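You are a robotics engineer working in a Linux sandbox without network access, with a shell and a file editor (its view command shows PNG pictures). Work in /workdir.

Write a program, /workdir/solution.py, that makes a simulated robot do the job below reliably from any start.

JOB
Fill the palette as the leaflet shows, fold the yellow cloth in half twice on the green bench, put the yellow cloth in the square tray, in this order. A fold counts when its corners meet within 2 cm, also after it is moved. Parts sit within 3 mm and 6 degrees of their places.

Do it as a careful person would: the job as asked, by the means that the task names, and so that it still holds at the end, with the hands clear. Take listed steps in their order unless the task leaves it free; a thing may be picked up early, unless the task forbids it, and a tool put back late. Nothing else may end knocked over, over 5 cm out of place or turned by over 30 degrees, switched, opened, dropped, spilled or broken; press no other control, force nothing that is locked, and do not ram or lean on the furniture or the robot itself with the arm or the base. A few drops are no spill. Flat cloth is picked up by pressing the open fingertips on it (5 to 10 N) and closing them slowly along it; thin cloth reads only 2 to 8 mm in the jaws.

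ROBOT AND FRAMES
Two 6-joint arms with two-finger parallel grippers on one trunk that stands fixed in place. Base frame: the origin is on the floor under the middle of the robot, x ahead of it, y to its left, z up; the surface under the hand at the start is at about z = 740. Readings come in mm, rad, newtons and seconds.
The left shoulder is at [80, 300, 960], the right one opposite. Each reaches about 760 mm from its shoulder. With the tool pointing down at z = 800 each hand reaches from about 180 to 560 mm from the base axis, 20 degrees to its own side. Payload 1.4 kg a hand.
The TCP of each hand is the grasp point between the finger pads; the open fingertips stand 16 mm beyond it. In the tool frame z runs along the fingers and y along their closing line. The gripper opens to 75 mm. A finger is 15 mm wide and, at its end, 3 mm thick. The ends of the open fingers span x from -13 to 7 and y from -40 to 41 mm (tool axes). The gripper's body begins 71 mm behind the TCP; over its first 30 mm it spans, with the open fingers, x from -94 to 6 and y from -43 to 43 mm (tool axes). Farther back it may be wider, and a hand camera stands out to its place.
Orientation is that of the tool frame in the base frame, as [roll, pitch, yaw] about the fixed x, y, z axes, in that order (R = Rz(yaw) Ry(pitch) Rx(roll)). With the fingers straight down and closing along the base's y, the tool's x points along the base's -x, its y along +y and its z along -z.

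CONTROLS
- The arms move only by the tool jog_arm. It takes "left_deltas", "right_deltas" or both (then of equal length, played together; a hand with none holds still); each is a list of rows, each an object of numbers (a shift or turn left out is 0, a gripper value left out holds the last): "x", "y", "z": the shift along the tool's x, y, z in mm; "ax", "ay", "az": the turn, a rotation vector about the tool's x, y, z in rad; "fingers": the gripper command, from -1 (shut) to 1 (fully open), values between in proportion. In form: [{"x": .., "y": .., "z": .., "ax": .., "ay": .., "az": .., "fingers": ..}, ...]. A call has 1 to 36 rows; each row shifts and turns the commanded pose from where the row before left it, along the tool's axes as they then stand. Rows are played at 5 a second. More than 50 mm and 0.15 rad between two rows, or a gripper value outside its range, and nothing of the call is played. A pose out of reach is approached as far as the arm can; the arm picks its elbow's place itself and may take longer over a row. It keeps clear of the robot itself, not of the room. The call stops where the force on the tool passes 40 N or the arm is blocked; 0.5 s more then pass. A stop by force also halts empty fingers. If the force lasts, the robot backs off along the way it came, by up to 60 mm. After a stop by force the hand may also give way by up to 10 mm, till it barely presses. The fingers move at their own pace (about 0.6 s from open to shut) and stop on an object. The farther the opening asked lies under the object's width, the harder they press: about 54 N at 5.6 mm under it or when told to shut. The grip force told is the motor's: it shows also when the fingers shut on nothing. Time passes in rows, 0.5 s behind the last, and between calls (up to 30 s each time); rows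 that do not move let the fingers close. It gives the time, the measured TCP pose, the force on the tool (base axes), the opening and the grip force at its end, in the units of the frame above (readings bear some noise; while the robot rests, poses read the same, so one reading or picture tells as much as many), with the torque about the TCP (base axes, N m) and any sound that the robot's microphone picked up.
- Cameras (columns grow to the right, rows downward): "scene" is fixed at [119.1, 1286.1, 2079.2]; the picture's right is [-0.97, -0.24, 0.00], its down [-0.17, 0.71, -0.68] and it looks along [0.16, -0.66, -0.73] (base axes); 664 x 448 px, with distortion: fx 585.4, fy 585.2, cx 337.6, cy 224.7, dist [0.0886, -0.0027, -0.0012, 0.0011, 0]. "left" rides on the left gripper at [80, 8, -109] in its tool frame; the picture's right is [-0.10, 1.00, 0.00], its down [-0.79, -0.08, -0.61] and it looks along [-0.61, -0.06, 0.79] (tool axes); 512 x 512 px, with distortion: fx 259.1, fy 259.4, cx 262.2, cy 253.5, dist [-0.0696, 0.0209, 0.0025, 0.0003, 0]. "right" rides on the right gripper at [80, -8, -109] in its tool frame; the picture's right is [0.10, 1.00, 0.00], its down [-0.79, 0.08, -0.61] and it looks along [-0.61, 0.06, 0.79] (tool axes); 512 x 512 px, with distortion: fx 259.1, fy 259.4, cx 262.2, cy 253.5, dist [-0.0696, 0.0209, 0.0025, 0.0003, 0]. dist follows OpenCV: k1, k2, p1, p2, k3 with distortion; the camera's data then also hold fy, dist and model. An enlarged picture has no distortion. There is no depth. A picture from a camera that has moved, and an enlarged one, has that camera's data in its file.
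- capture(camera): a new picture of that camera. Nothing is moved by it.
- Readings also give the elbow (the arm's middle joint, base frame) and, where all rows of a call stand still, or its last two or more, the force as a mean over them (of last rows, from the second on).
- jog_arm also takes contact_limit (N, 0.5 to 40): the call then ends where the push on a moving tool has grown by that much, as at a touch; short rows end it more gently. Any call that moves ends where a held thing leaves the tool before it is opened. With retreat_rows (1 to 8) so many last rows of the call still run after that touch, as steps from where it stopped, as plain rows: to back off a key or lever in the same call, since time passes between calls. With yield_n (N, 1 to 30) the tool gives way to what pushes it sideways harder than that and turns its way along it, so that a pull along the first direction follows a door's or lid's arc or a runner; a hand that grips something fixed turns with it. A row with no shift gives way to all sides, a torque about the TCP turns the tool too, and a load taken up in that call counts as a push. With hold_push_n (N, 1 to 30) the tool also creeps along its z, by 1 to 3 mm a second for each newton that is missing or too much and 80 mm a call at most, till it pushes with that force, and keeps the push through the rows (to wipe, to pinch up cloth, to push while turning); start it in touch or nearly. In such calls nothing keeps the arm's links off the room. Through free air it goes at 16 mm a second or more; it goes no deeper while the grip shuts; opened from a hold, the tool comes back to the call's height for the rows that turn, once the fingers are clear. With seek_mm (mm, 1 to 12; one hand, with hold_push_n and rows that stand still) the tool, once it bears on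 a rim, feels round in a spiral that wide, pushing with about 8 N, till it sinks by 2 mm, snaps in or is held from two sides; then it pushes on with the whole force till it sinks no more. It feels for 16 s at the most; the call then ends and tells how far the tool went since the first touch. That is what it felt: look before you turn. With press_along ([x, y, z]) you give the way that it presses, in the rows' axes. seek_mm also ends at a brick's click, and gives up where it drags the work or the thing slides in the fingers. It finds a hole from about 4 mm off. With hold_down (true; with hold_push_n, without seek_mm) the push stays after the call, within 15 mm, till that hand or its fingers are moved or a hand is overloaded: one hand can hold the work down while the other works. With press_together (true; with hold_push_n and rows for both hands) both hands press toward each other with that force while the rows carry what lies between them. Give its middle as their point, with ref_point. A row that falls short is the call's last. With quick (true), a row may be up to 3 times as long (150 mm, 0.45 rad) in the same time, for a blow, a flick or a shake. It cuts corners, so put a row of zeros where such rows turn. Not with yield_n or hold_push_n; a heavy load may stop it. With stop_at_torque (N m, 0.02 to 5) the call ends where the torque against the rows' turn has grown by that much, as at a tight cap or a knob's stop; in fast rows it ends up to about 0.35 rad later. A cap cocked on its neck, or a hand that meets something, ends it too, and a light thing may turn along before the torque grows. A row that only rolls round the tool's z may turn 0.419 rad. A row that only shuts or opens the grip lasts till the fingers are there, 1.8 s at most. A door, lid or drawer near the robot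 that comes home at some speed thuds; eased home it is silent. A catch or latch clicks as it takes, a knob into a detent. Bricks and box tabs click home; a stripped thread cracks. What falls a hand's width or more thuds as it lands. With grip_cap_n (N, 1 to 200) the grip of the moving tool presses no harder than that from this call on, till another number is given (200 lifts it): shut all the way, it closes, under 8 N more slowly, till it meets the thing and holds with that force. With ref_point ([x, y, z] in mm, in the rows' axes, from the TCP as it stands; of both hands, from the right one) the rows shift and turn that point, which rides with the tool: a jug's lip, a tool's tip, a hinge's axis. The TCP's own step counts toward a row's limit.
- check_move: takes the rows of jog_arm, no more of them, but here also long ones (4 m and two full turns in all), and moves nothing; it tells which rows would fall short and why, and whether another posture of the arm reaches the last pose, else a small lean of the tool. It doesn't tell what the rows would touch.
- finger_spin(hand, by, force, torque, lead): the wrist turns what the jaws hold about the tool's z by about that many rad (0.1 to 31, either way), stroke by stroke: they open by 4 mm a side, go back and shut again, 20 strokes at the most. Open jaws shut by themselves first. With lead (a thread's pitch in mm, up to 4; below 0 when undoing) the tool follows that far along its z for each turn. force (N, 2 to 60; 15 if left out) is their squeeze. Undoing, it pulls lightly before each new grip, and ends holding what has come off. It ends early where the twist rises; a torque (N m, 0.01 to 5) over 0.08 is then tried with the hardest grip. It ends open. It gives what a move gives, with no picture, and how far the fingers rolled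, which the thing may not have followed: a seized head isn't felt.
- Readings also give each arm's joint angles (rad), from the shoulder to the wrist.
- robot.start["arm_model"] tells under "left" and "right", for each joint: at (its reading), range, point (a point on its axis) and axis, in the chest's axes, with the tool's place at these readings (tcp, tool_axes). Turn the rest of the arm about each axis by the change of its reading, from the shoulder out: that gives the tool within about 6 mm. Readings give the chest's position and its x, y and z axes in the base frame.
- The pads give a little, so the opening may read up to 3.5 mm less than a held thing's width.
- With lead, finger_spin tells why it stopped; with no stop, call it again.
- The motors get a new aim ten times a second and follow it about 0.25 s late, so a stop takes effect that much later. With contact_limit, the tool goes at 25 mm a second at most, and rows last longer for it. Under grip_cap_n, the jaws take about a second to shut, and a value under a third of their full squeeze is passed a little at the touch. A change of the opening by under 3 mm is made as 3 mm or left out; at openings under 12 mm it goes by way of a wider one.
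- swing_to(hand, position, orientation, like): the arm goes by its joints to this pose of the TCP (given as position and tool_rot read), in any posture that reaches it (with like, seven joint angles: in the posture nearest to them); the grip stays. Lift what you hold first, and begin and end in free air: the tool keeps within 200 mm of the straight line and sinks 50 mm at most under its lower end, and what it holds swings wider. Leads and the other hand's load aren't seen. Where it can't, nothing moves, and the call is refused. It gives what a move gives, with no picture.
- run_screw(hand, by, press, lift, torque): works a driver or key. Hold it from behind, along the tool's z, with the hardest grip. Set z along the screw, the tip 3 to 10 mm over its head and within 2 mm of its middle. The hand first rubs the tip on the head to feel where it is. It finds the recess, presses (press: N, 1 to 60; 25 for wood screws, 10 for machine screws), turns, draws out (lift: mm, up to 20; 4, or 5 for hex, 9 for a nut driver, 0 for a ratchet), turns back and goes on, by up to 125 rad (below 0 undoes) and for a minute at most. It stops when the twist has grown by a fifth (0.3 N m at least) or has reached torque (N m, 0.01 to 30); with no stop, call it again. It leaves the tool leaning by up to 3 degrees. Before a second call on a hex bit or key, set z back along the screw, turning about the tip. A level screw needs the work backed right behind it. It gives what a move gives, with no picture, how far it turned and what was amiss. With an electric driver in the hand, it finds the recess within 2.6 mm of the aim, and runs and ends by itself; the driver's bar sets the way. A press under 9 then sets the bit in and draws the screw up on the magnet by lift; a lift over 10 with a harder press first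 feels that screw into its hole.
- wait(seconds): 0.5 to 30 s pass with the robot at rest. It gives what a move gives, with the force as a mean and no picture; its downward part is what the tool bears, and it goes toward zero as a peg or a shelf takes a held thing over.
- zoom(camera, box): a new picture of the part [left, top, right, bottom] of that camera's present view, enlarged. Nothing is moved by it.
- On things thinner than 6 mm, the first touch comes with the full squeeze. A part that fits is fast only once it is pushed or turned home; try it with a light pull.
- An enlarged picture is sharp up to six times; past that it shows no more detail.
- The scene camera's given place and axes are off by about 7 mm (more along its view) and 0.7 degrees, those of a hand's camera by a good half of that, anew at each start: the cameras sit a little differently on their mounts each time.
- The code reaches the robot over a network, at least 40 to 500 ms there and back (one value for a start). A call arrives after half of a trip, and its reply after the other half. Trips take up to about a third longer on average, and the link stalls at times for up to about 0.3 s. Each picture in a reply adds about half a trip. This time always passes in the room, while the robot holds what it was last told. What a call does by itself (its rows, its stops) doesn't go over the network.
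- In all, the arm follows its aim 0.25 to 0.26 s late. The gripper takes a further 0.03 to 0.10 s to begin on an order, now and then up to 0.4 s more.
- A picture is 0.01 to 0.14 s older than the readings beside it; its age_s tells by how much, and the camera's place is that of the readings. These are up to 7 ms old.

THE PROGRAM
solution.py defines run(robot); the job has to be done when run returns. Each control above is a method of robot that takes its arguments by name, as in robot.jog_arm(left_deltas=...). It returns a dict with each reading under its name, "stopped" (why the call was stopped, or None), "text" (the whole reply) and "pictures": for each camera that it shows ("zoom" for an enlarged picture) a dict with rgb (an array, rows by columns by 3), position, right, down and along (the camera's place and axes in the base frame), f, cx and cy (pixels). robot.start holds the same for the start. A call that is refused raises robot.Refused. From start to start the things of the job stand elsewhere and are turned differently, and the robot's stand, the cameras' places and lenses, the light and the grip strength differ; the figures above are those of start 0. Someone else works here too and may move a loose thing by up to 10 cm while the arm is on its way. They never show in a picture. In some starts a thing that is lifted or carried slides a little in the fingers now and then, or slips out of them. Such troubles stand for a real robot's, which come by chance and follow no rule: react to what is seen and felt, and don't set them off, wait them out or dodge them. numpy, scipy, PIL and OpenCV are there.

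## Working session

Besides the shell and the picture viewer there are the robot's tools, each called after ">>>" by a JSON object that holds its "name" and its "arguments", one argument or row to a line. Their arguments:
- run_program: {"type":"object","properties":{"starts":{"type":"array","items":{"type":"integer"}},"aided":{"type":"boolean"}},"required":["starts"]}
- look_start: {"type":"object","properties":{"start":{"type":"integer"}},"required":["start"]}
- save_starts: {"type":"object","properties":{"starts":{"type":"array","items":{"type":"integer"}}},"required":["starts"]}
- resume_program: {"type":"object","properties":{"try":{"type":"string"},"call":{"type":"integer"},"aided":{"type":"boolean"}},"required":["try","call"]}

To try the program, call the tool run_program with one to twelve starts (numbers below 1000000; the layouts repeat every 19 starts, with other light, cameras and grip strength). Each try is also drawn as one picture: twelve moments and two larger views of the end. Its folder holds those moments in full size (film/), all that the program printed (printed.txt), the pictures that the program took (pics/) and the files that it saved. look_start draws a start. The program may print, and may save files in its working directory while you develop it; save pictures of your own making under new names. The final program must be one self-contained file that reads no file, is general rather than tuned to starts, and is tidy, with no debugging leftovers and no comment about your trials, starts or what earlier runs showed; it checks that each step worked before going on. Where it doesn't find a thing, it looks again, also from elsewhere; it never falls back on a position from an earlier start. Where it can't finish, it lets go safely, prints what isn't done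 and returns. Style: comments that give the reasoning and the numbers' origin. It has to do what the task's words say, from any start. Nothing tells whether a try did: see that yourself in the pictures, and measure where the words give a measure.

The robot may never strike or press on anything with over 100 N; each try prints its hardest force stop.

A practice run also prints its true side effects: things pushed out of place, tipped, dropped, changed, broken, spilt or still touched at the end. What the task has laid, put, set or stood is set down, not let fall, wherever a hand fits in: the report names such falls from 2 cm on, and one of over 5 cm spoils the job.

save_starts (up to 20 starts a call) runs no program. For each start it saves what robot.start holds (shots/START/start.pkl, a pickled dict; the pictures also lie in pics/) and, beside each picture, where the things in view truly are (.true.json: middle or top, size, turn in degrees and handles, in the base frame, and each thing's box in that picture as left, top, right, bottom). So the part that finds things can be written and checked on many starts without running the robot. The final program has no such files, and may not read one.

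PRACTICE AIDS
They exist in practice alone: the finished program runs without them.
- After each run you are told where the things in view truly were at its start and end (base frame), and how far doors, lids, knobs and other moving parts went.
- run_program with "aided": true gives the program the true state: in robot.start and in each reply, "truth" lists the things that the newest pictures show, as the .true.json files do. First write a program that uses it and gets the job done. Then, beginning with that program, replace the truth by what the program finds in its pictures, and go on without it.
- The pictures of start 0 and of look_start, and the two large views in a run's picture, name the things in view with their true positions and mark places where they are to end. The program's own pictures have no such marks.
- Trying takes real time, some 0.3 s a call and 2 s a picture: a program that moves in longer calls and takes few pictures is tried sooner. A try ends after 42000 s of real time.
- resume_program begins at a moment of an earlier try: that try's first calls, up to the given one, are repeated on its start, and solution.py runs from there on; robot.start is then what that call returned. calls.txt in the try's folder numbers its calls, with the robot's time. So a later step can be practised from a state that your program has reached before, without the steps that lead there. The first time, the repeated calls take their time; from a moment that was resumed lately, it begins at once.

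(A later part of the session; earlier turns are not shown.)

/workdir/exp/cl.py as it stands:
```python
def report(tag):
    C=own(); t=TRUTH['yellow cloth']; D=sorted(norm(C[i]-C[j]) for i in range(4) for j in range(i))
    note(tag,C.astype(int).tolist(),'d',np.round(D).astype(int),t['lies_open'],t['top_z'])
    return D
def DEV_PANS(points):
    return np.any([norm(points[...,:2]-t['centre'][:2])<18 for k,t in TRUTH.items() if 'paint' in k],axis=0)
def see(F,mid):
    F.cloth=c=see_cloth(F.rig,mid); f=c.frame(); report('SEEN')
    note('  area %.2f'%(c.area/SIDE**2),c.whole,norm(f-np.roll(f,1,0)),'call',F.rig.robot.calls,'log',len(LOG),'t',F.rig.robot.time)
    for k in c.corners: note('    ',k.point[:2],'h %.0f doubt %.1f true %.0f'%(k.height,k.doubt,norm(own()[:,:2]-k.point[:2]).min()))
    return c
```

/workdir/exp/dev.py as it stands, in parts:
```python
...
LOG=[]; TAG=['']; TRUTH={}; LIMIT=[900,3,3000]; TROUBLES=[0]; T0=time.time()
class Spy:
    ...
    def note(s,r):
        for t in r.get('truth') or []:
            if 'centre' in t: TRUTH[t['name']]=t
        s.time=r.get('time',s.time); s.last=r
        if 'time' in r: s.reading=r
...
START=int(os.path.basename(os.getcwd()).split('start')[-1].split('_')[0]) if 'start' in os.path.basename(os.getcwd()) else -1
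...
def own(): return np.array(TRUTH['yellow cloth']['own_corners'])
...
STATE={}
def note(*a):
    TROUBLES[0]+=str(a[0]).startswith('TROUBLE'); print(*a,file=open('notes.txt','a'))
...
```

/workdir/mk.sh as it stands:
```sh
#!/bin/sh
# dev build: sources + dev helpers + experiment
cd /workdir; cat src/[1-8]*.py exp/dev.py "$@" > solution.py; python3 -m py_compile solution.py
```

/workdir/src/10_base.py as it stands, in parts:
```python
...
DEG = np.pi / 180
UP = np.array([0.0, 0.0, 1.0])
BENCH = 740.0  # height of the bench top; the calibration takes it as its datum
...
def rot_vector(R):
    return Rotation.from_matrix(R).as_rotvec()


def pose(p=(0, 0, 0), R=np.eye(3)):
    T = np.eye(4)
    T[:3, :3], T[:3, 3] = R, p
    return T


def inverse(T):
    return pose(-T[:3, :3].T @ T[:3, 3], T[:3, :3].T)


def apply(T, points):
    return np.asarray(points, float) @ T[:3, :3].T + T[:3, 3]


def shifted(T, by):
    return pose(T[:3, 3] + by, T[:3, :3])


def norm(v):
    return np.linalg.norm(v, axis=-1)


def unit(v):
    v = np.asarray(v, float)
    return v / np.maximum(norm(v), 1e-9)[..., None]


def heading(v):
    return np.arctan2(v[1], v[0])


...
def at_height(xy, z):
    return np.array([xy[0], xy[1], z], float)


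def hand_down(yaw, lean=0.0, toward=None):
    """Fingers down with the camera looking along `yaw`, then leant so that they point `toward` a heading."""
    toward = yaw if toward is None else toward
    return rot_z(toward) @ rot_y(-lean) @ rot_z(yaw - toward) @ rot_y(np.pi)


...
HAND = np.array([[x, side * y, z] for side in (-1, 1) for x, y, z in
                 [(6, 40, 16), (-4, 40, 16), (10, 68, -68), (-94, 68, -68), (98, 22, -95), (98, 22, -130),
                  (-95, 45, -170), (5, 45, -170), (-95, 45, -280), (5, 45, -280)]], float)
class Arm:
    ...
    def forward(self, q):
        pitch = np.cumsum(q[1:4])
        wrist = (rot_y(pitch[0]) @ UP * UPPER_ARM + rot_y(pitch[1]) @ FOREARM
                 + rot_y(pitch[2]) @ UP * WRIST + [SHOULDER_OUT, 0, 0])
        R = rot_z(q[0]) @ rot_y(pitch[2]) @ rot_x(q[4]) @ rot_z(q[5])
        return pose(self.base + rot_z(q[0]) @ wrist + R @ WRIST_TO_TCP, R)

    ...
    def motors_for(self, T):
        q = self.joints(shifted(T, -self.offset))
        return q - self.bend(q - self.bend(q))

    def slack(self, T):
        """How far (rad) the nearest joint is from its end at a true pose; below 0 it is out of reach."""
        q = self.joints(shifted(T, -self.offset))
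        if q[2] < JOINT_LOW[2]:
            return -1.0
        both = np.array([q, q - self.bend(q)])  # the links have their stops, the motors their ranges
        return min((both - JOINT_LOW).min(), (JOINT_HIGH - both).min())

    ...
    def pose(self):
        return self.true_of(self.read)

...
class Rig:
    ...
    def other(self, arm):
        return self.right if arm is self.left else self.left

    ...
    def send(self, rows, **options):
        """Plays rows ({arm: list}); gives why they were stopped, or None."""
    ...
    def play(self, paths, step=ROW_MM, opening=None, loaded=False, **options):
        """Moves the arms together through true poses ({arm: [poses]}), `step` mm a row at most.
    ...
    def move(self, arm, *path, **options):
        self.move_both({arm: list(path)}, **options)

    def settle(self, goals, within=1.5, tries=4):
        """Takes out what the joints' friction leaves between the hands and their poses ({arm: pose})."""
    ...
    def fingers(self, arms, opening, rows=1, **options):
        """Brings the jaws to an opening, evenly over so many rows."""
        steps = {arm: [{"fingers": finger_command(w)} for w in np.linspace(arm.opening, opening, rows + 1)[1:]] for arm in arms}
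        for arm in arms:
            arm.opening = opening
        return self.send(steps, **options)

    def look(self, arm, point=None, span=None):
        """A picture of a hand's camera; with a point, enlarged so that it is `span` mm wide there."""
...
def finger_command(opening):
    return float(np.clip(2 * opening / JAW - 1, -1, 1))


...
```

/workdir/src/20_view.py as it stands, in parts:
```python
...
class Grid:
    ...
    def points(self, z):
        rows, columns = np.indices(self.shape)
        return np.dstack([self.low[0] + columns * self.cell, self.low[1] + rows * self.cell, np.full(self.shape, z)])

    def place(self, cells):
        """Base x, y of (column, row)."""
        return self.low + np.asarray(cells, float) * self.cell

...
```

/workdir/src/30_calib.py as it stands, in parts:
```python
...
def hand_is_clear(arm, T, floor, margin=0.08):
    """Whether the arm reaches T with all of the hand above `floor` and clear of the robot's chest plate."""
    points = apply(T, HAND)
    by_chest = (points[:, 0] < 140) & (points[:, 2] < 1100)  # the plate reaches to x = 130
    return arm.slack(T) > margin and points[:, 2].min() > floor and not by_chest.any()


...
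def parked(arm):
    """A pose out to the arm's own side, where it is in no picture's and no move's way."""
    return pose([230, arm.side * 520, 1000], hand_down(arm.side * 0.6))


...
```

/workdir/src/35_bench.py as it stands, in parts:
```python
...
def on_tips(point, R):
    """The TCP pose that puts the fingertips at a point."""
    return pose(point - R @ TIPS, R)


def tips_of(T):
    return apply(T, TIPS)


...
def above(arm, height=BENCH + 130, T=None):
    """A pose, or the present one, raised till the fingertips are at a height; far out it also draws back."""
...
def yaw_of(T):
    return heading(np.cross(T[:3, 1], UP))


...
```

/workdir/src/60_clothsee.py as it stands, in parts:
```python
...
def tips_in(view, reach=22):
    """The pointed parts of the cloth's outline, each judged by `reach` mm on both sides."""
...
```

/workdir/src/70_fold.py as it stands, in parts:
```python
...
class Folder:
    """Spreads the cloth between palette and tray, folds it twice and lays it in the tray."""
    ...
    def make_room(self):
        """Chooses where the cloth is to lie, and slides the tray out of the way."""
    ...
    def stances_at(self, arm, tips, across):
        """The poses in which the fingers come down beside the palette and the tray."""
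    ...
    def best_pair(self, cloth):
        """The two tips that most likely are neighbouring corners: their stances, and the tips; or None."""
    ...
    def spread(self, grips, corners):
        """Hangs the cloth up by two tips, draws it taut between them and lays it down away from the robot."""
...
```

View /workdir/v/a.png

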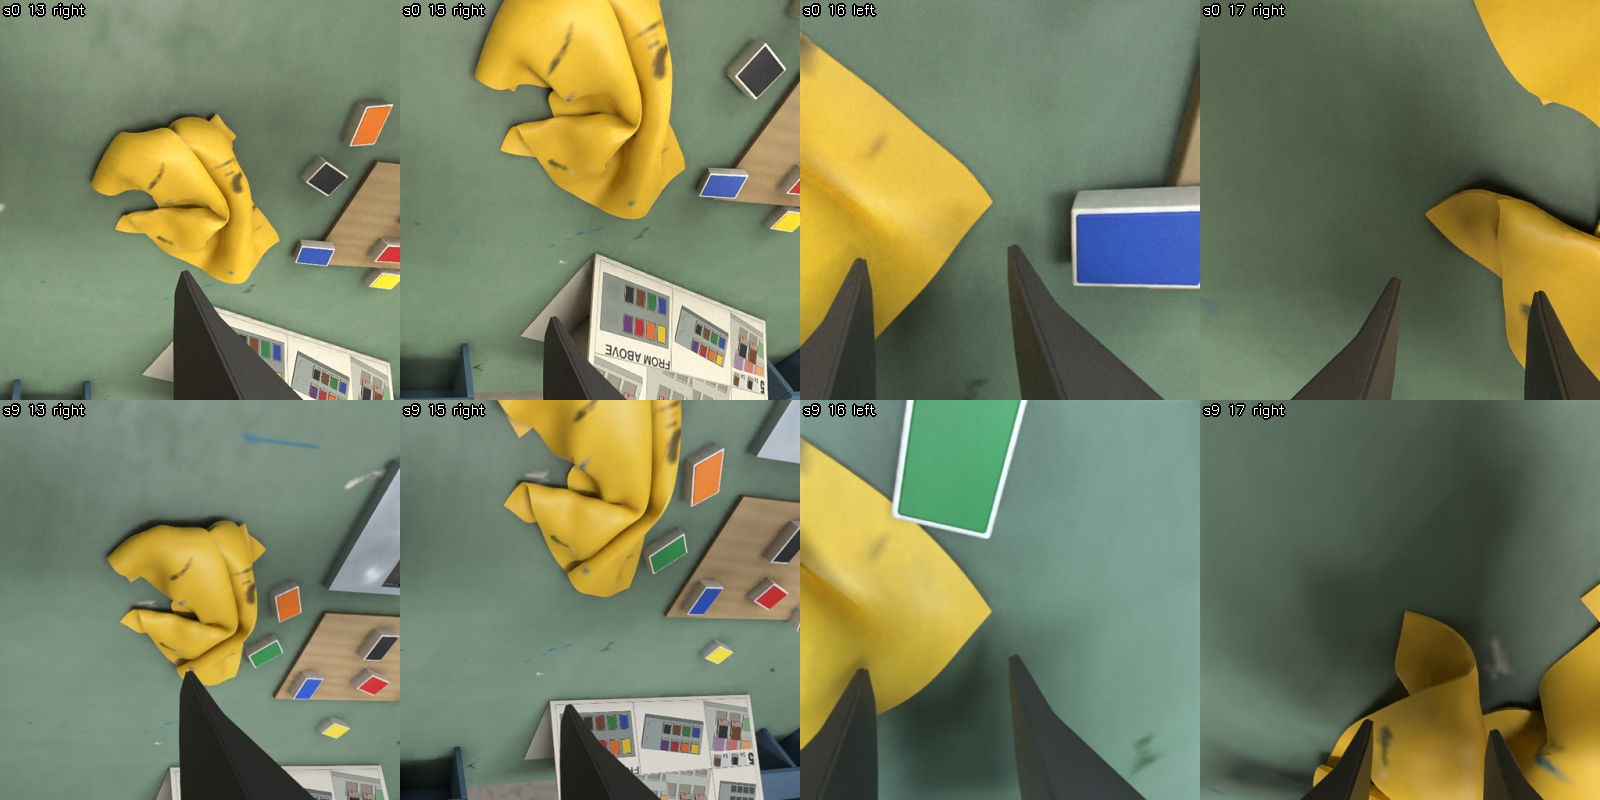

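```bash
cd /workdir; sed -i 's/by_chest = (points\[:, 0\] < 140)/by_chest = (points[:, 0] < 140)/' src/30_calib.py
cat > exp/e12.py <<'E'
import json
def probe(rig):
    L=rig.left; out=[]
    for y in (-60,0,60,120,180):
        for z in (745,900,1050):
            for yaw in (0,np.pi/4,-np.pi/2,-3*np.pi/4):
                T0=on_tips(np.array([330,y,z]),hand_down(yaw,0.3 if z>1000 else 0))
                if L.slack(T0)<0.03: continue
                Ts=[L.aim]+[L.forward(L.motors_for(shifted(T0,[-d,0,0]))) for d in range(0,181,10)]
                rows=[dict(zip(("x","y","z","ax","ay","az"),map(float,[*d[:3,3],*rot_vector(d[:3,:3])]))) for d in (inverse(a)@b for a,b in zip(Ts,Ts[1:]))]
                r=rig.robot.check_move(left_deltas=rows); out.append((y,z,yaw,r['text'],[L.slack(shifted(T0,[-d,0,0])) for d in range(0,181,10)]))
    STATE['probe']=out
def trial(F,arm,idx,rng):
    rig=F.rig; C=own(); c=at_height(C[idx],BENCH); d=unit(unit(at_height(C[(idx+1)%4]-c,0))+unit(at_height(C[idx-1]-c,0)))
    P=dict(open=int(rng.choice([22,30,40])),out=int(rng.choice([-5,2,8,14])),slide=float(rng.choice([0,.5])),force=int(rng.choice([6,9])),h=int(rng.choice([6,14,26])),idx=idx,z0=C[idx][2])
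    want=rng.choice([0,.25,.45]); pt=c+d*(P['out']+P['open']/2)
    opts=[(abs(k-want),T) for k,T in F.stances_at(arm,pt,heading(d)) if apply(T,HAND)[:,0].min()>158]
    if not opts: return False
    T=min(opts,key=lambda o:o[0])[1]; P['lean']=round(float(np.arccos(-T[2,2])),2); P['yaw']=round(yaw_of(T),2)
    rig.move(arm,above(arm,BENCH+60),above(arm,BENCH+60,T),above(arm,BENCH+35,T),opening=P['open'])
    tips=[t for t in tips_in(rig.look(arm,c,130),18) if norm(t.point-c)<10]; P['log']=len(LOG)-1
    if not tips: return False
    t=min(tips,key=lambda t:t.doubt); P['doubt']=round(t.doubt,1); P['seen']=(t.point-c)[:2].round(1).tolist()
    if t.doubt>1.5: note('skip',P); return False
    T=shifted(T,at_height(t.point-c,0)); c=at_height(t.point,BENCH)
    rig.move(arm,shifted(T,UP*10),step=20); rig.settle({arm:shifted(T,UP*10)},1.5,3); f0=arm.force[2]
    rig.play({arm:[shifted(T,-UP*2)]},step=6); down=[float(v) for v in T[:3,:3].T@-UP]; hold=[{"fingers":finger_command(P['open'])}]
    rig.send({arm:hold*10},hold_push_n=P['force'],press_along=down)
    s=np.sign(arm.pose[:3,1]@d); P['zp']=round(tips_of(arm.pose)[2]-BENCH,1); P['at']=round((tips_of(arm.pose)-c)@d-P['open']/2,1); P['lat']=round((tips_of(arm.pose)-c)@np.cross(UP,d),1)
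    P['tilt']=round(float(arm.pose[2,1]*s)/DEG,2); P['df']=round(arm.force[2]-f0,1); p0=tips_of(arm.pose)
    step=dict(zip("xyz",map(float,T[:3,:3].T@(d*P['slide']*P['open'])/8)))
    rig.send({arm:[dict(step,fingers=finger_command(w)) for w in np.linspace(P['open'],0,9)[1:]]+[{"fingers":-1.0}]},hold_push_n=P['force'],press_along=down)
    arm.opening,arm.aim=0,arm.read; P['w0']=arm.width; P['slid']=round((tips_of(arm.pose)-p0)@d,1); E=arm.pose
    P['stop']=bool(rig.play({arm:[shifted(E,UP*25+d*5),shifted(E,UP*50+d*15)]},step=15)); P['w1']=arm.width
    P['held']=(apply(inverse(arm.pose),own()[idx])*[1,s,1]).round().tolist(); rig.look(arm,tips_of(arm.pose),90)
    back=c+d*(P['out']+P['open']-4)+UP*P['h']
    rig.play({arm:[on_tips(back+UP*12,T[:3,:3]),on_tips(back,T[:3,:3])]},step=15); p1=tips_of(arm.pose); P['hr']=round(p1[2]-BENCH,1)
    P['wide']=int(rng.choice([30,60])); rig.fingers([arm],P['wide'],3); rig.move(arm,above(arm,BENCH+60,arm.pose),step=20)
    e=own()[idx]; P['land']=[round((p1-e)@d),round((p1-e)@np.cross(UP,d)),round(e[2]-BENCH)]
    tips=[t for t in tips_in(rig.look(arm,e,130),18) if norm(t.point-e)<10]; P['after']=round(min([t.doubt for t in tips],default=9),1)
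    print(json.dumps(P,default=float),file=open('trials.txt','a')); return True
def main(rig,pal):
    LIMIT[:]=[330,6,2100]; F=Folder(rig,pal); TAG[0]='room'; F.make_room(); L,R=rig.arms; rng=np.random.default_rng(START)
    if START==0: probe(rig)
    F.place[0]+=20; TAG[0]='spread'; c=see(F,F.bench.grid.points(BENCH)[F.bench.cloth].mean(0))
    near=[k for k in c.corners if min(norm(k.point-own()[i]) for i in (2,3))<15]
    if len(near)>1: c.corners=near
    F.spread(*F.best_pair(c)); see(F,F.place); TAG[0]='trial'; fails=0
    while fails<8:
        for idx in range(4):
            arm=L if own()[idx][1]>F.place[1] else R; o=rig.other(arm)
            if abs(o.pose[1,3])<400: rig.move(o,above(o),parked(o))
            for k in range(2):
                try: ok=own()[idx][2]<752 and trial(F,arm,idx,rng)
                except Disturbed as e: note('TROUBLE',e); rig.fingers([arm],40); ok=False
                fails=0 if ok else fails+1
                if not ok: break
E
./mk.sh exp/e12.py
```

```text
(no output)
```

>>> {"name": "run_program", "arguments": {
  "starts": [0,2,3,9,10,13,16,17,14,7,19,21],
  "aided": true
}}

```text
start 0: the program ran to its end; ended at 8 s after 13 calls; force stops 0; side effects: none; picture: runs/019_start0/film.png
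truly, at the start (base frame, mm): china palette middle [254.0, 324.0, 748.0], turned -87.0 degrees; yellow paint pan middle [501.0, 333.0, 749.0], turned 176.0 degrees; orange paint pan middle [309.0, 170.0, 749.0], turned 100.0 degrees; red paint pan middle [450.0, 298.0, 758.0], turned 0.0 degrees; purple paint pan middle [443.0, 368.0, 758.0], turned 105.0 degrees; blue paint pan middle [463.0, 200.0, 755.0], turned -171.0 degrees; green paint pan middle [395.0, 299.0, 758.0], turned 86.0 degrees; brown paint pan middle [467.0, 443.0, 758.0], turned 19.0 degrees; black paint pan middle [366.0, 158.0, 749.0], turned -22.0 degrees; yellow cloth middle [393.0, 13.0, 759.0], its own corners [[321.0, 6.0, 741.0], [405.0, -57.0, 741.0], [456.0, -59.0, 741.0], [457.0, 156.0, 741.0]], 27% lying open; green bench top [550.0, 250.0, 740.0], turned -90.0 degrees; square tray top [305.0, -291.0, 745.0], turned -82.0 degrees; pan board middle [415.0, 330.0, 744.0], turned -90.0 degrees; square tray middle [305.0, -291.0, 755.0], turned -82.0 degrees
truly, at the end (base frame, mm): china palette middle [254.0, 324.0, 748.0], turned -87.0 degrees; yellow paint pan middle [501.0, 333.0, 749.0], turned 176.0 degrees; orange paint pan middle [309.0, 170.0, 749.0], turned 100.0 degrees; red paint pan middle [450.0, 298.0, 758.0], turned 0.0 degrees; purple paint pan middle [443.0, 368.0, 758.0], turned 105.0 degrees; blue paint pan middle [463.0, 200.0, 755.0], turned -171.0 degrees; green paint pan middle [395.0, 299.0, 758.0], turned 86.0 degrees; brown paint pan middle [467.0, 443.0, 758.0], turned 19.0 degrees; black paint pan middle [366.0, 158.0, 749.0], turned -22.0 degrees; yellow cloth middle [393.0, 13.0, 759.0], its own corners [[321.0, 6.0, 741.0], [405.0, -57.0, 741.0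], [456.0, -59.0, 741.0], [457.0, 156.0, 741.0]], 27% lying open; green bench top [550.0, 250.0, 740.0], turned -90.0 degrees; square tray top [305.0, -291.0, 745.0], turned -82.0 degrees; pan board middle [415.0, 330.0, 744.0], turned -90.0 degrees; palette leaflet middle [728.0, 270.0, 873.0], turned -108.0 degrees; square tray middle [305.0, -291.0, 755.0], turned -82.0 degrees
EXC NameError("name 'DEV_PANS' is not defined") [('main', 1986), ('make_room', 1669)]
real 41 8.0

start 2: the program ran to its end; ended at 10 s after 11 calls; force stops 0; side effects: none; picture: runs/019_start2/film.png
truly, at the start (base frame, mm): china palette middle [308.0, 375.0, 748.0], turned -95.0 degrees; yellow paint pan middle [577.0, 383.0, 749.0], turned 132.0 degrees; orange paint pan middle [397.0, 215.0, 749.0], turned -163.0 degrees; red paint pan middle [500.0, 348.0, 758.0], turned 0.0 degrees; purple paint pan middle [479.0, 419.0, 758.0], turned -91.0 degrees; blue paint pan middle [472.0, 226.0, 749.0], turned -121.0 degrees; green paint pan middle [441.0, 356.0, 758.0], turned 65.0 degrees; brown paint pan middle [548.0, 498.0, 754.0], turned 169.0 degrees; black paint pan middle [314.0, 205.0, 749.0], turned 27.0 degrees; yellow cloth middle [431.0, 45.0, 760.0], its own corners [[369.0, 46.0, 741.0], [443.0, -25.0, 741.0], [477.0, -25.0, 741.0], [461.0, 190.0, 741.0]], 28% lying open; green bench top [600.0, 300.0, 740.0], turned -90.0 degrees; square tray top [325.0, -214.0, 745.0], turned -85.0 degrees; square tray middle [325.0, -214.0, 755.0], turned -85.0 degrees; pan board middle [465.0, 380.0, 744.0], turned -90.0 degrees
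truly, at the end (base frame, mm): china palette middle [308.0, 375.0, 748.0], turned -95.0 degrees; yellow paint pan middle [577.0, 383.0, 749.0], turned 132.0 degrees; orange paint pan middle [397.0, 215.0, 749.0], turned -163.0 degrees; red paint pan middle [500.0, 348.0, 758.0], turned 0.0 degrees; purple paint pan middle [479.0, 419.0, 758.0], turned -91.0 degrees; blue paint pan middle [472.0, 226.0, 749.0], turned -121.0 degrees; green paint pan middle [441.0, 356.0, 758.0], turned 65.0 degrees; brown paint pan middle [548.0, 498.0, 754.0], turned 169.0 degrees; black paint pan middle [314.0, 205.0, 749.0], turned 27.0 degrees; yellow cloth middle [431.0, 45.0, 760.0], its own corners [[369.0, 46.0, 741.0], [443.0, -25.0, 741.0], [477.0, -25.0, 741.0], [461.0, 190.0, 741.0]], 28% lying open; green bench top [600.0, 300.0, 740.0], turned -90.0 degrees; square tray top [325.0, -214.0, 745.0], turned -85.0 degrees; pan board middle [465.0, 380.0, 744.0], turned -90.0 degrees; palette leaflet middle [785.0, 270.0, 873.0], turned -69.0 degrees; square tray middle [325.0, -214.0, 755.0], turned -85.0 degrees
EXC NameError("name 'DEV_PANS' is not defined") [('main', 1986), ('make_room', 1669)]
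real 41 10.3

start 3: the program ran to its end; ended at 10 s after 13 calls; force stops 0; side effects: none; picture: runs/019_start3/film.png
truly, at the start (base frame, mm): china palette middle [309.0, 355.0, 748.0], turned -91.0 degrees; yellow paint pan middle [500.0, 411.0, 758.0], turned -90.0 degrees; orange paint pan middle [378.0, 204.0, 749.0], turned 113.0 degrees; red paint pan middle [500.0, 348.0, 758.0], turned 0.0 degrees; purple paint pan middle [437.0, 459.0, 758.0], turned -100.0 degrees; blue paint pan middle [539.0, 290.0, 757.0], turned 59.0 degrees; green paint pan middle [430.0, 411.0, 758.0], turned 0.0 degrees; brown paint pan middle [524.0, 524.0, 753.0], turned -38.0 degrees; black paint pan middle [412.0, 355.0, 758.0], turned -69.0 degrees; yellow cloth middle [451.0, 120.0, 758.0], its own corners [[390.0, 145.0, 741.0], [445.0, 54.0, 741.0], [492.0, 32.0, 741.0], [565.0, 212.0, 741.0]], 25% lying open; green bench top [600.0, 300.0, 740.0], turned -90.0 degrees; square tray top [329.0, -214.0, 745.0], turned -93.0 degrees; pan board middle [465.0, 380.0, 744.0], turned -90.0 degrees; square tray middle [329.0, -214.0, 755.0], turned -93.0 degrees
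truly, at the end (base frame, mm): china palette middle [309.0, 355.0, 748.0], turned -91.0 degrees; yellow paint pan middle [500.0, 411.0, 758.0], turned -90.0 degrees; orange paint pan middle [378.0, 204.0, 749.0], turned 113.0 degrees; red paint pan middle [500.0, 348.0, 758.0], turned 0.0 degrees; purple paint pan middle [437.0, 459.0, 758.0], turned -100.0 degrees; blue paint pan middle [539.0, 290.0, 757.0], turned 59.0 degrees; green paint pan middle [430.0, 411.0, 758.0], turned 0.0 degrees; brown paint pan middle [524.0, 524.0, 753.0], turned -38.0 degrees; black paint pan middle [412.0, 355.0, 758.0], turned -69.0 degrees; yellow cloth middle [451.0, 120.0, 758.0], its own corners [[390.0, 145.0, 741.0], [445.0, 54.0, 741.0], [492.0, 32.0, 741.0], [565.0, 212.0, 741.0]], 25% lying open; green bench top [600.0, 300.0, 740.0], turned -90.0 degrees; square tray top [329.0, -214.0, 745.0], turned -93.0 degrees; pan board middle [465.0, 380.0, 744.0], turned -90.0 degrees; palette leaflet middle [746.0, 364.0, 873.0], turned -96.0 degrees; square tray middle [329.0, -214.0, 755.0], turned -93.0 degrees
EXC NameError("name 'DEV_PANS' is not defined") [('main', 1986), ('make_room', 1669)]
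real 43 10.3

start 9: the program ran to its end; ended at 10 s after 14 calls; force stops 0; side effects: none; picture: runs/019_start9/film.png
truly, at the start (base frame, mm): china palette middle [354.0, 339.0, 748.0], turned -90.0 degrees; yellow paint pan middle [645.0, 393.0, 749.0], turned -19.0 degrees; orange paint pan middle [433.0, 200.0, 749.0], turned -57.0 degrees; red paint pan middle [541.0, 381.0, 758.0], turned -19.0 degrees; purple paint pan middle [480.0, 474.0, 758.0], turned -90.0 degrees; blue paint pan middle [550.0, 285.0, 758.0], turned -90.0 degrees; green paint pan middle [502.0, 204.0, 749.0], turned -137.0 degrees; brown paint pan middle [569.0, 480.0, 758.0], turned -53.0 degrees; black paint pan middle [480.0, 348.0, 758.0], turned -90.0 degrees; yellow cloth middle [432.0, 95.0, 759.0], its own corners [[364.0, 108.0, 741.0], [425.0, 18.0, 741.0], [474.0, 13.0, 741.0], [548.0, 186.0, 743.0]], 24% lying open; green bench top [650.0, 300.0, 740.0], turned -90.0 degrees; square tray top [395.0, -236.0, 745.0], turned -99.0 degrees; pan board middle [515.0, 380.0, 744.0], turned -90.0 degrees; square tray middle [395.0, -236.0, 755.0], turned -99.0 degrees
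truly, at the end (base frame, mm): china palette middle [354.0, 339.0, 748.0], turned -90.0 degrees; yellow paint pan middle [645.0, 393.0, 749.0], turned -19.0 degrees; orange paint pan middle [433.0, 200.0, 749.0], turned -57.0 degrees; red paint pan middle [541.0, 381.0, 758.0], turned -19.0 degrees; purple paint pan middle [480.0, 474.0, 758.0], turned -90.0 degrees; blue paint pan middle [550.0, 285.0, 758.0], turned -90.0 degrees; green paint pan middle [502.0, 204.0, 749.0], turned -137.0 degrees; brown paint pan middle [569.0, 480.0, 758.0], turned -53.0 degrees; black paint pan middle [480.0, 348.0, 758.0], turned -90.0 degrees; yellow cloth middle [432.0, 95.0, 759.0], its own corners [[364.0, 108.0, 741.0], [425.0, 18.0, 741.0], [474.0, 13.0, 741.0], [548.0, 186.0, 743.0]], 24% lying open; green bench top [650.0, 300.0, 740.0], turned -90.0 degrees; square tray top [395.0, -236.0, 745.0], turned -99.0 degrees; pan board middle [515.0, 380.0, 744.0], turned -90.0 degrees; square tray middle [395.0, -236.0, 755.0], turned -99.0 degrees; palette leaflet middle [849.0, 354.0, 873.0], turned -90.0 degrees
EXC NameError("name 'DEV_PANS' is not defined") [('main', 1986), ('make_room', 1669)]
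real 44 9.8

start 10: the program ran to its end; ended at 10 s after 13 calls; force stops 0; side effects: none; picture: runs/019_start10/film.png
truly, at the start (base frame, mm): china palette middle [360.0, 318.0, 748.0], turned -90.0 degrees; yellow paint pan middle [613.0, 333.0, 753.0], turned -176.0 degrees; orange paint pan middle [447.0, 168.0, 749.0], turned -30.0 degrees; red paint pan middle [640.0, 296.0, 749.0], turned 178.0 degrees; purple paint pan middle [573.0, 380.0, 758.0], turned 86.0 degrees; blue paint pan middle [591.0, 165.0, 749.0], turned -60.0 degrees; green paint pan middle [516.0, 146.0, 749.0], turned 19.0 degrees; brown paint pan middle [479.0, 460.0, 755.0], turned 32.0 degrees; black paint pan middle [474.0, 332.0, 758.0], turned -102.0 degrees; yellow cloth middle [508.0, -8.0, 766.0], its own corners [[425.0, -3.0, 741.0], [488.0, -82.0, 741.0], [539.0, -84.0, 741.0], [587.0, 113.0, 741.0]], 24% lying open; green bench top [650.0, 250.0, 740.0], turned -90.0 degrees; square tray top [422.0, -273.0, 745.0], turned -86.0 degrees; square tray middle [422.0, -273.0, 755.0], turned -86.0 degrees
truly, at the end (base frame, mm): china palette middle [360.0, 318.0, 748.0], turned -90.0 degrees; yellow paint pan middle [613.0, 333.0, 753.0], turned -176.0 degrees; orange paint pan middle [447.0, 168.0, 749.0], turned -30.0 degrees; red paint pan middle [640.0, 296.0, 749.0], turned 178.0 degrees; purple paint pan middle [573.0, 380.0, 758.0], turned 86.0 degrees; blue paint pan middle [591.0, 165.0, 749.0], turned -60.0 degrees; green paint pan middle [516.0, 146.0, 749.0], turned 19.0 degrees; brown paint pan middle [479.0, 460.0, 755.0], turned 32.0 degrees; black paint pan middle [474.0, 332.0, 758.0], turned -102.0 degrees; yellow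 cloth middle [508.0, -8.0, 766.0], its own corners [[425.0, -3.0, 741.0], [488.0, -82.0, 741.0], [539.0, -84.0, 741.0], [587.0, 113.0, 741.0]], 24% lying open; green bench top [650.0, 250.0, 740.0], turned -90.0 degrees; square tray top [422.0, -273.0, 745.0], turned -86.0 degrees; pan board middle [515.0, 330.0, 744.0], turned -90.0 degrees; square tray middle [422.0, -273.0, 755.0], turned -86.0 degrees; palette leaflet middle [845.0, 265.0, 873.0], turned -108.0 degrees
EXC NameError("name 'DEV_PANS' is not defined") [('main', 1986), ('make_room', 1669)]
real 42 9.5

start 13: the program ran to its end; ended at 9 s after 15 calls; force stops 0; side effects: none; picture: runs/019_start13/film.png
truly, at the start (base frame, mm): china palette middle [255.0, 420.0, 748.0], turned -90.0 degrees; yellow paint pan middle [546.0, 397.0, 749.0], turned -39.0 degrees; orange paint pan middle [370.0, 258.0, 749.0], turned -64.0 degrees; red paint pan middle [481.0, 353.0, 758.0], turned 84.0 degrees; purple paint pan middle [380.0, 524.0, 758.0], turned -90.0 degrees; blue paint pan middle [437.0, 274.0, 749.0], turned 174.0 degrees; green paint pan middle [389.0, 447.0, 758.0], turned 32.0 degrees; brown paint pan middle [450.0, 524.0, 758.0], turned -90.0 degrees; black paint pan middle [306.0, 261.0, 749.0], turned 117.0 degrees; yellow cloth middle [414.0, 134.0, 762.0], its own corners [[350.0, 165.0, 741.0], [386.0, 59.0, 741.0], [440.0, 40.0, 741.0], [502.0, 245.0, 741.0]], 27% lying open; green bench top [550.0, 350.0, 740.0], turned -90.0 degrees; square tray top [283.0, -150.0, 745.0], turned -87.0 degrees; square tray middle [283.0, -150.0, 755.0], turned -87.0 degrees; pan board middle [415.0, 430.0, 744.0], turned -90.0 degrees
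truly, at the end (base frame, mm): china palette middle [255.0, 420.0, 748.0], turned -90.0 degrees; yellow paint pan middle [546.0, 397.0, 749.0], turned -39.0 degrees; orange paint pan middle [370.0, 258.0, 749.0], turned -64.0 degrees; red paint pan middle [481.0, 353.0, 758.0], turned 84.0 degrees; purple paint pan middle [380.0, 524.0, 758.0], turned -90.0 degrees; blue paint pan middle [437.0, 274.0, 749.0], turned 174.0 degrees; green paint pan middle [389.0, 447.0, 758.0], turned 32.0 degrees; brown paint pan middle [450.0, 524.0, 758.0], turned -90.0 degrees; black paint pan middle [306.0, 261.0, 749.0], turned 117.0 degrees; yellow cloth middle [414.0, 134.0, 762.0], its own corners [[350.0, 165.0, 741.0], [386.0, 59.0, 741.0], [440.0, 40.0, 741.0], [502.0, 245.0, 741.0]], 27% lying open; green bench top [550.0, 350.0, 740.0], turned -90.0 degrees; square tray top [283.0, -150.0, 745.0], turned -87.0 degrees; pan board middle [415.0, 430.0, 744.0], turned -90.0 degrees; palette leaflet middle [733.0, 390.0, 873.0], turned -86.0 degrees
EXC NameError("name 'DEV_PANS' is not defined") [('main', 1986), ('make_room', 1669)]
real 42 9.4

start 16: the program ran to its end; ended at 13 s after 12 calls; force stops 0; side effects: none; picture: runs/019_start16/film.png
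truly, at the start (base frame, mm): china palette middle [355.0, 309.0, 748.0], turned -91.0 degrees; yellow paint pan middle [643.0, 360.0, 749.0], turned 142.0 degrees; orange paint pan middle [454.0, 265.0, 758.0], turned -107.0 degrees; red paint pan middle [525.0, 361.0, 758.0], turned -42.0 degrees; purple paint pan middle [473.0, 458.0, 758.0], turned -123.0 degrees; blue paint pan middle [543.0, 240.0, 758.0], turned -95.0 degrees; green paint pan middle [520.0, 179.0, 749.0], turned 113.0 degrees; brown paint pan middle [563.0, 464.0, 755.0], turned 175.0 degrees; black paint pan middle [448.0, 165.0, 749.0], turned 49.0 degrees; yellow cloth middle [425.0, -11.0, 760.0], its own corners [[358.0, 8.0, 741.0], [421.0, -82.0, 741.0], [465.0, -92.0, 741.0], [516.0, 102.0, 744.0]], 23% lying open; green bench top [650.0, 250.0, 740.0], turned -90.0 degrees; square tray top [412.0, -235.0, 745.0], turned -93.0 degrees; pan board middle [516.0, 337.0, 744.0], turned -95.0 degrees; square tray middle [412.0, -235.0, 755.0], turned -93.0 degrees
truly, at the end (base frame, mm): china palette middle [355.0, 309.0, 748.0], turned -91.0 degrees; yellow paint pan middle [643.0, 360.0, 749.0], turned 142.0 degrees; orange paint pan middle [454.0, 265.0, 758.0], turned -107.0 degrees; red paint pan middle [525.0, 361.0, 758.0], turned -42.0 degrees; purple paint pan middle [473.0, 458.0, 758.0], turned -123.0 degrees; blue paint pan middle [543.0, 240.0, 758.0], turned -95.0 degrees; green paint pan middle [520.0, 179.0, 749.0], turned 113.0 degrees; brown paint pan middle [563.0, 464.0, 755.0], turned 175.0 degrees; black paint pan middle [448.0, 165.0, 749.0], turned 49.0 degrees; yellow cloth middle [425.0, -11.0, 760.0], its own corners [[358.0, 8.0, 741.0], [421.0,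 -82.0, 741.0], [465.0, -92.0, 741.0], [516.0, 102.0, 744.0]], 23% lying open; green bench top [650.0, 250.0, 740.0], turned -90.0 degrees; square tray top [412.0, -235.0, 745.0], turned -93.0 degrees; pan board middle [516.0, 337.0, 744.0], turned -95.0 degrees; palette leaflet middle [831.0, 267.0, 873.0], turned -91.0 degrees; square tray middle [412.0, -235.0, 755.0], turned -93.0 degrees
EXC NameError("name 'DEV_PANS' is not defined") [('main', 1986), ('make_room', 1669)]
real 50 12.4

start 17: the program ran to its end; ended at 8 s after 13 calls; force stops 0; side effects: none; picture: runs/019_start17/film.png
truly, at the start (base frame, mm): china palette middle [309.0, 359.0, 748.0], turned -91.0 degrees; yellow paint pan middle [580.0, 375.0, 749.0], turned -27.0 degrees; orange paint pan middle [412.0, 269.0, 758.0], turned -54.0 degrees; red paint pan middle [497.0, 315.0, 758.0], turned 63.0 degrees; purple paint pan middle [452.0, 475.0, 758.0], turned -3.0 degrees; blue paint pan middle [514.0, 245.0, 754.0], turned -35.0 degrees; green paint pan middle [430.0, 411.0, 758.0], turned 0.0 degrees; brown paint pan middle [518.0, 493.0, 758.0], turned 167.0 degrees; black paint pan middle [412.0, 319.0, 758.0], turned -81.0 degrees; yellow cloth middle [447.0, 95.0, 759.0], its own corners [[380.0, 107.0, 741.0], [446.0, 21.0, 741.0], [498.0, 16.0, 741.0], [501.0, 206.0, 755.0]], 24% lying open; green bench top [600.0, 300.0, 740.0], turned -90.0 degrees; square tray top [351.0, -249.0, 745.0], turned -79.0 degrees; pan board middle [465.0, 380.0, 744.0], turned -90.0 degrees; square tray middle [351.0, -249.0, 755.0], turned -79.0 degrees; palette leaflet middle [754.0, 392.0, 873.0], turned -83.0 degrees
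truly, at the end (base frame, mm): china palette middle [309.0, 359.0, 748.0], turned -91.0 degrees; yellow paint pan middle [580.0, 375.0, 749.0], turned -27.0 degrees; orange paint pan middle [412.0, 269.0, 758.0], turned -54.0 degrees; red paint pan middle [497.0, 315.0, 758.0], turned 63.0 degrees; purple paint pan middle [452.0, 475.0, 758.0], turned -3.0 degrees; blue paint pan middle [514.0, 245.0, 754.0], turned -35.0 degrees; green paint pan middle [430.0, 411.0, 758.0], turned 0.0 degrees; brown paint pan middle [518.0, 493.0, 758.0], turned 167.0 degrees; black paint pan middle [412.0, 319.0, 758.0], turned -81.0 degrees; yellow cloth middle [447.0, 95.0, 759.0], its own corners [[380.0, 107.0, 741.0], [446.0, 21.0, 741.0], [498.0, 16.0, 741.0], [501.0, 206.0, 755.0]], 24% lying open; green bench top [600.0, 300.0, 740.0], turned -90.0 degrees; square tray top [351.0, -249.0, 745.0], turned -79.0 degrees; pan board middle [465.0, 380.0, 744.0], turned -90.0 degrees; palette leaflet middle [754.0, 392.0, 873.0], turned -83.0 degrees; square tray middle [351.0, -249.0, 755.0], turned -79.0 degrees
EXC NameError("name 'DEV_PANS' is not defined") [('main', 1986), ('make_room', 1669)]
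real 39 8.2

start 14: the program ran to its end; ended at 113 s after 60 calls; force stops 0; side effects: none; picture: runs/019_start14/film.png
truly, at the start (base frame, mm): china palette middle [305.0, 358.0, 748.0], turned -90.0 degrees; yellow paint pan middle [477.0, 335.0, 758.0], turned -20.0 degrees; orange paint pan middle [409.0, 321.0, 758.0], turned -132.0 degrees; red paint pan middle [595.0, 449.0, 749.0], turned -150.0 degrees; purple paint pan middle [403.0, 521.0, 758.0], turned -8.0 degrees; blue paint pan middle [503.0, 401.0, 758.0], turned 39.0 degrees; green paint pan middle [436.0, 452.0, 758.0], turned -143.0 degrees; brown paint pan middle [500.0, 524.0, 758.0], turned -90.0 degrees; black paint pan middle [434.0, 251.0, 749.0], turned -42.0 degrees; yellow cloth middle [472.0, 133.0, 760.0], its own corners [[409.0, 143.0, 741.0], [489.0, 73.0, 741.0], [540.0, 74.0, 741.0], [497.0, 280.0, 742.0]], 28% lying open; green bench top [600.0, 350.0, 740.0], turned -90.0 degrees; square tray top [352.0, -205.0, 745.0], turned -82.0 degrees; pan board middle [465.0, 430.0, 744.0], turned -90.0 degrees; square tray middle [352.0, -205.0, 755.0], turned -82.0 degrees
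truly, at the end (base frame, mm): china palette middle [305.0, 358.0, 748.0], turned -90.0 degrees; yellow paint pan middle [477.0, 335.0, 758.0], turned -20.0 degrees; orange paint pan middle [409.0, 321.0, 758.0], turned -132.0 degrees; red paint pan middle [595.0, 449.0, 749.0], turned -150.0 degrees; purple paint pan middle [403.0, 521.0, 758.0], turned -8.0 degrees; blue paint pan middle [503.0, 401.0, 758.0], turned 39.0 degrees; green paint pan middle [436.0, 452.0, 758.0], turned -143.0 degrees; brown paint pan middle [500.0, 524.0, 758.0], turned -90.0 degrees; black paint pan middle [434.0, 251.0, 749.0], turned -42.0 degrees; yellow cloth middle [472.0, 133.0, 760.0], its own corners [[409.0, 143.0, 741.0], [489.0, 73.0, 741.0], [540.0, 74.0, 741.0], [497.0, 280.0, 742.0]], 28% lying open; green bench top [600.0, 350.0, 740.0], turned -90.0 degrees; square tray top [352.0, -205.0, 745.0], turned -82.0 degrees; pan board middle [465.0, 430.0, 744.0], turned -90.0 degrees; palette leaflet middle [797.0, 403.0, 873.0], turned -75.0 degrees; square tray middle [352.0, -205.0, 755.0], turned -82.0 degrees
EXC NameError("name 'DEV_PANS' is not defined") [('main', 1986), ('make_room', 1669)]
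real 394 112.9

start 7: the program ran to its end; ended at 126 s after 59 calls; force stops 0; side effects: none; picture: runs/019_start7/film.png
truly, at the start (base frame, mm): china palette middle [255.0, 320.0, 748.0], turned -90.0 degrees; yellow paint pan middle [425.0, 325.0, 758.0], turned -51.0 degrees; orange paint pan middle [317.0, 171.0, 749.0], turned -30.0 degrees; red paint pan middle [441.0, 168.0, 749.0], turned -30.0 degrees; purple paint pan middle [347.0, 429.0, 758.0], turned 177.0 degrees; blue paint pan middle [531.0, 336.0, 749.0], turned 86.0 degrees; green paint pan middle [367.0, 355.0, 758.0], turned 16.0 degrees; brown paint pan middle [484.0, 436.0, 758.0], turned -150.0 degrees; black paint pan middle [384.0, 149.0, 749.0], turned -83.0 degrees; yellow cloth middle [395.0, 17.0, 760.0], its own corners [[338.0, 48.0, 741.0], [375.0, -58.0, 741.0], [427.0, -63.0, 742.0], [515.0, 122.0, 741.0]], 28% lying open; green bench top [550.0, 250.0, 740.0], turned -90.0 degrees; square tray top [301.0, -227.0, 745.0], turned -81.0 degrees; square tray middle [301.0, -227.0, 755.0], turned -81.0 degrees; pan board middle [413.0, 334.0, 744.0], turned -91.0 degrees
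truly, at the end (base frame, mm): china palette middle [255.0, 320.0, 748.0], turned -90.0 degrees; yellow paint pan middle [425.0, 325.0, 758.0], turned -51.0 degrees; orange paint pan middle [317.0, 171.0, 749.0], turned -30.0 degrees; red paint pan middle [441.0, 168.0, 749.0], turned -30.0 degrees; purple paint pan middle [347.0, 429.0, 758.0], turned 177.0 degrees; blue paint pan middle [531.0, 336.0, 749.0], turned 86.0 degrees; green paint pan middle [367.0, 355.0, 758.0], turned 16.0 degrees; brown paint pan middle [484.0, 436.0, 758.0], turned -150.0 degrees; black paint pan middle [384.0, 149.0, 749.0], turned -83.0 degrees; yellow cloth middle [395.0, 17.0, 760.0], its own corners [[338.0, 48.0, 741.0], [375.0, -58.0, 741.0], [427.0, -63.0, 742.0], [515.0, 122.0, 741.0]], 28% lying open; green bench top [550.0, 250.0, 740.0], turned -90.0 degrees; square tray top [301.0, -227.0, 745.0], turned -81.0 degrees; pan board middle [413.0, 334.0, 744.0], turned -91.0 degrees; palette leaflet middle [720.0, 333.0, 873.0], turned -94.0 degrees; square tray middle [301.0, -227.0, 755.0], turned -81.0 degrees
EXC NameError("name 'DEV_PANS' is not defined") [('main', 1986), ('make_room', 1669)]
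real 441 125.7

start 19: the program ran to its end; ended at 136 s after 57 calls; force stops 0; side effects: none; picture: runs/019_start19/film.png
truly, at the start (base frame, mm): china palette middle [254.0, 324.0, 748.0], turned -87.0 degrees; yellow paint pan middle [501.0, 333.0, 749.0], turned 176.0 degrees; orange paint pan middle [309.0, 170.0, 749.0], turned 100.0 degrees; red paint pan middle [450.0, 298.0, 758.0], turned 0.0 degrees; purple paint pan middle [443.0, 368.0, 758.0], turned 105.0 degrees; blue paint pan middle [463.0, 200.0, 755.0], turned -171.0 degrees; green paint pan middle [395.0, 299.0, 758.0], turned 86.0 degrees; brown paint pan middle [467.0, 443.0, 758.0], turned 19.0 degrees; black paint pan middle [366.0, 158.0, 749.0], turned -22.0 degrees; yellow cloth middle [393.0, 13.0, 759.0], its own corners [[321.0, 6.0, 741.0], [405.0, -57.0, 741.0], [456.0, -59.0, 741.0], [457.0, 156.0, 741.0]], 27% lying open; green bench top [550.0, 250.0, 740.0], turned -90.0 degrees; square tray top [305.0, -291.0, 745.0], turned -82.0 degrees; pan board middle [415.0, 330.0, 744.0], turned -90.0 degrees; square tray middle [305.0, -291.0, 755.0], turned -82.0 degrees
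truly, at the end (base frame, mm): china palette middle [254.0, 324.0, 748.0], turned -87.0 degrees; yellow paint pan middle [501.0, 333.0, 749.0], turned 176.0 degrees; orange paint pan middle [309.0, 170.0, 749.0], turned 100.0 degrees; red paint pan middle [450.0, 298.0, 758.0], turned 0.0 degrees; purple paint pan middle [443.0, 368.0, 758.0], turned 105.0 degrees; blue paint pan middle [463.0, 200.0, 755.0], turned -171.0 degrees; green paint pan middle [395.0, 299.0, 758.0], turned 86.0 degrees; brown paint pan middle [467.0, 443.0, 758.0], turned 19.0 degrees; black paint pan middle [366.0, 158.0, 749.0], turned -22.0 degrees; yellow cloth middle [393.0, 13.0, 759.0], its own corners [[321.0, 6.0, 741.0], [405.0, -57.0, 741.0], [456.0, -59.0, 741.0], [457.0, 156.0, 741.0]], 27% lying open; green bench top [550.0, 250.0, 740.0], turned -90.0 degrees; square tray top [305.0, -291.0, 745.0], turned -82.0 degrees; pan board middle [415.0, 330.0, 744.0], turned -90.0 degrees; palette leaflet middle [728.0, 270.0, 873.0], turned -108.0 degrees; square tray middle [305.0, -291.0, 755.0], turned -82.0 degrees
EXC NameError("name 'DEV_PANS' is not defined") [('main', 1986), ('make_room', 1669)]
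real 439 135.7

start 21: the program ran to its end; ended at 121 s after 60 calls; force stops 0; side effects: none; picture: runs/019_start21/film.png
truly, at the start (base frame, mm): china palette middle [308.0, 375.0, 748.0], turned -95.0 degrees; yellow paint pan middle [577.0, 383.0, 749.0], turned 132.0 degrees; orange paint pan middle [397.0, 215.0, 749.0], turned -163.0 degrees; red paint pan middle [500.0, 348.0, 758.0], turned 0.0 degrees; purple paint pan middle [479.0, 419.0, 758.0], turned -91.0 degrees; blue paint pan middle [472.0, 226.0, 749.0], turned -121.0 degrees; green paint pan middle [441.0, 356.0, 758.0], turned 65.0 degrees; brown paint pan middle [548.0, 498.0, 754.0], turned 169.0 degrees; black paint pan middle [314.0, 205.0, 749.0], turned 27.0 degrees; yellow cloth middle [431.0, 45.0, 760.0], its own corners [[369.0, 46.0, 741.0], [443.0, -25.0, 741.0], [477.0, -25.0, 741.0], [461.0, 190.0, 741.0]], 28% lying open; green bench top [600.0, 300.0, 740.0], turned -90.0 degrees; square tray top [325.0, -214.0, 745.0], turned -85.0 degrees; pan board middle [465.0, 380.0, 744.0], turned -90.0 degrees; square tray middle [325.0, -214.0, 755.0], turned -85.0 degrees
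truly, at the end (base frame, mm): china palette middle [308.0, 375.0, 748.0], turned -95.0 degrees; yellow paint pan middle [577.0, 383.0, 749.0], turned 132.0 degrees; orange paint pan middle [397.0, 215.0, 749.0], turned -163.0 degrees; red paint pan middle [500.0, 348.0, 758.0], turned 0.0 degrees; purple paint pan middle [479.0, 419.0, 758.0], turned -91.0 degrees; blue paint pan middle [472.0, 226.0, 749.0], turned -121.0 degrees; green paint pan middle [441.0, 356.0, 758.0], turned 65.0 degrees; brown paint pan middle [548.0, 498.0, 754.0], turned 169.0 degrees; yellow cloth middle [431.0, 45.0, 760.0], its own corners [[369.0, 46.0, 741.0], [443.0, -25.0, 741.0], [477.0, -25.0, 741.0], [461.0, 190.0, 741.0]], 28% lying open; green bench top [600.0, 300.0, 740.0], turned -90.0 degrees; square tray top [325.0, -214.0, 745.0], turned -85.0 degrees; pan board middle [465.0, 380.0, 744.0], turned -90.0 degrees; palette leaflet middle [785.0, 270.0, 873.0], turned -69.0 degrees; square tray middle [325.0, -214.0, 755.0], turned -85.0 degrees
EXC NameError("name 'DEV_PANS' is not defined") [('main', 1986), ('make_room', 1669)]
real 414 120.7
```

```bash
cd /workdir; cat > exp/names.py <<'E'
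import sys,dis,builtins,types
src=open(sys.argv[1]).read(); code=compile(src,'x','exec'); stored=set(dir(builtins)); used={}
def walk(c,top):
    for i in dis.get_instructions(c):
        if i.opname in('STORE_NAME','STORE_GLOBAL'): stored.add(i.argval)
        if i.opname in('LOAD_GLOBAL','LOAD_NAME'): used.setdefault(i.argval,c.co_name)
    for k in c.co_consts:
        if isinstance(k,types.CodeType): walk(k,False)
walk(code,True); bad={n:f for n,f in used.items() if n not in stored}
print('UNDEFINED',bad) if bad else print('names ok')
E
cat > mk.sh <<'E'
#!/bin/sh
# dev build: sources + dev helpers + experiment
cd /workdir; cat src/[1-8]*.py exp/dev.py exp/cl.py "$@" > solution.py; python3 exp/names.py solution.py
E
./mk.sh exp/e12.py; ls cal
```

```text
names ok
0.pkl
1.pkl
10.pkl
12.pkl
13.pkl
14.pkl
15.pkl
16.pkl
17.pkl
19.pkl
2.pkl
21.pkl
3.pkl
4.pkl
5.pkl
6.pkl
7.pkl
8.pkl
9.pkl
```

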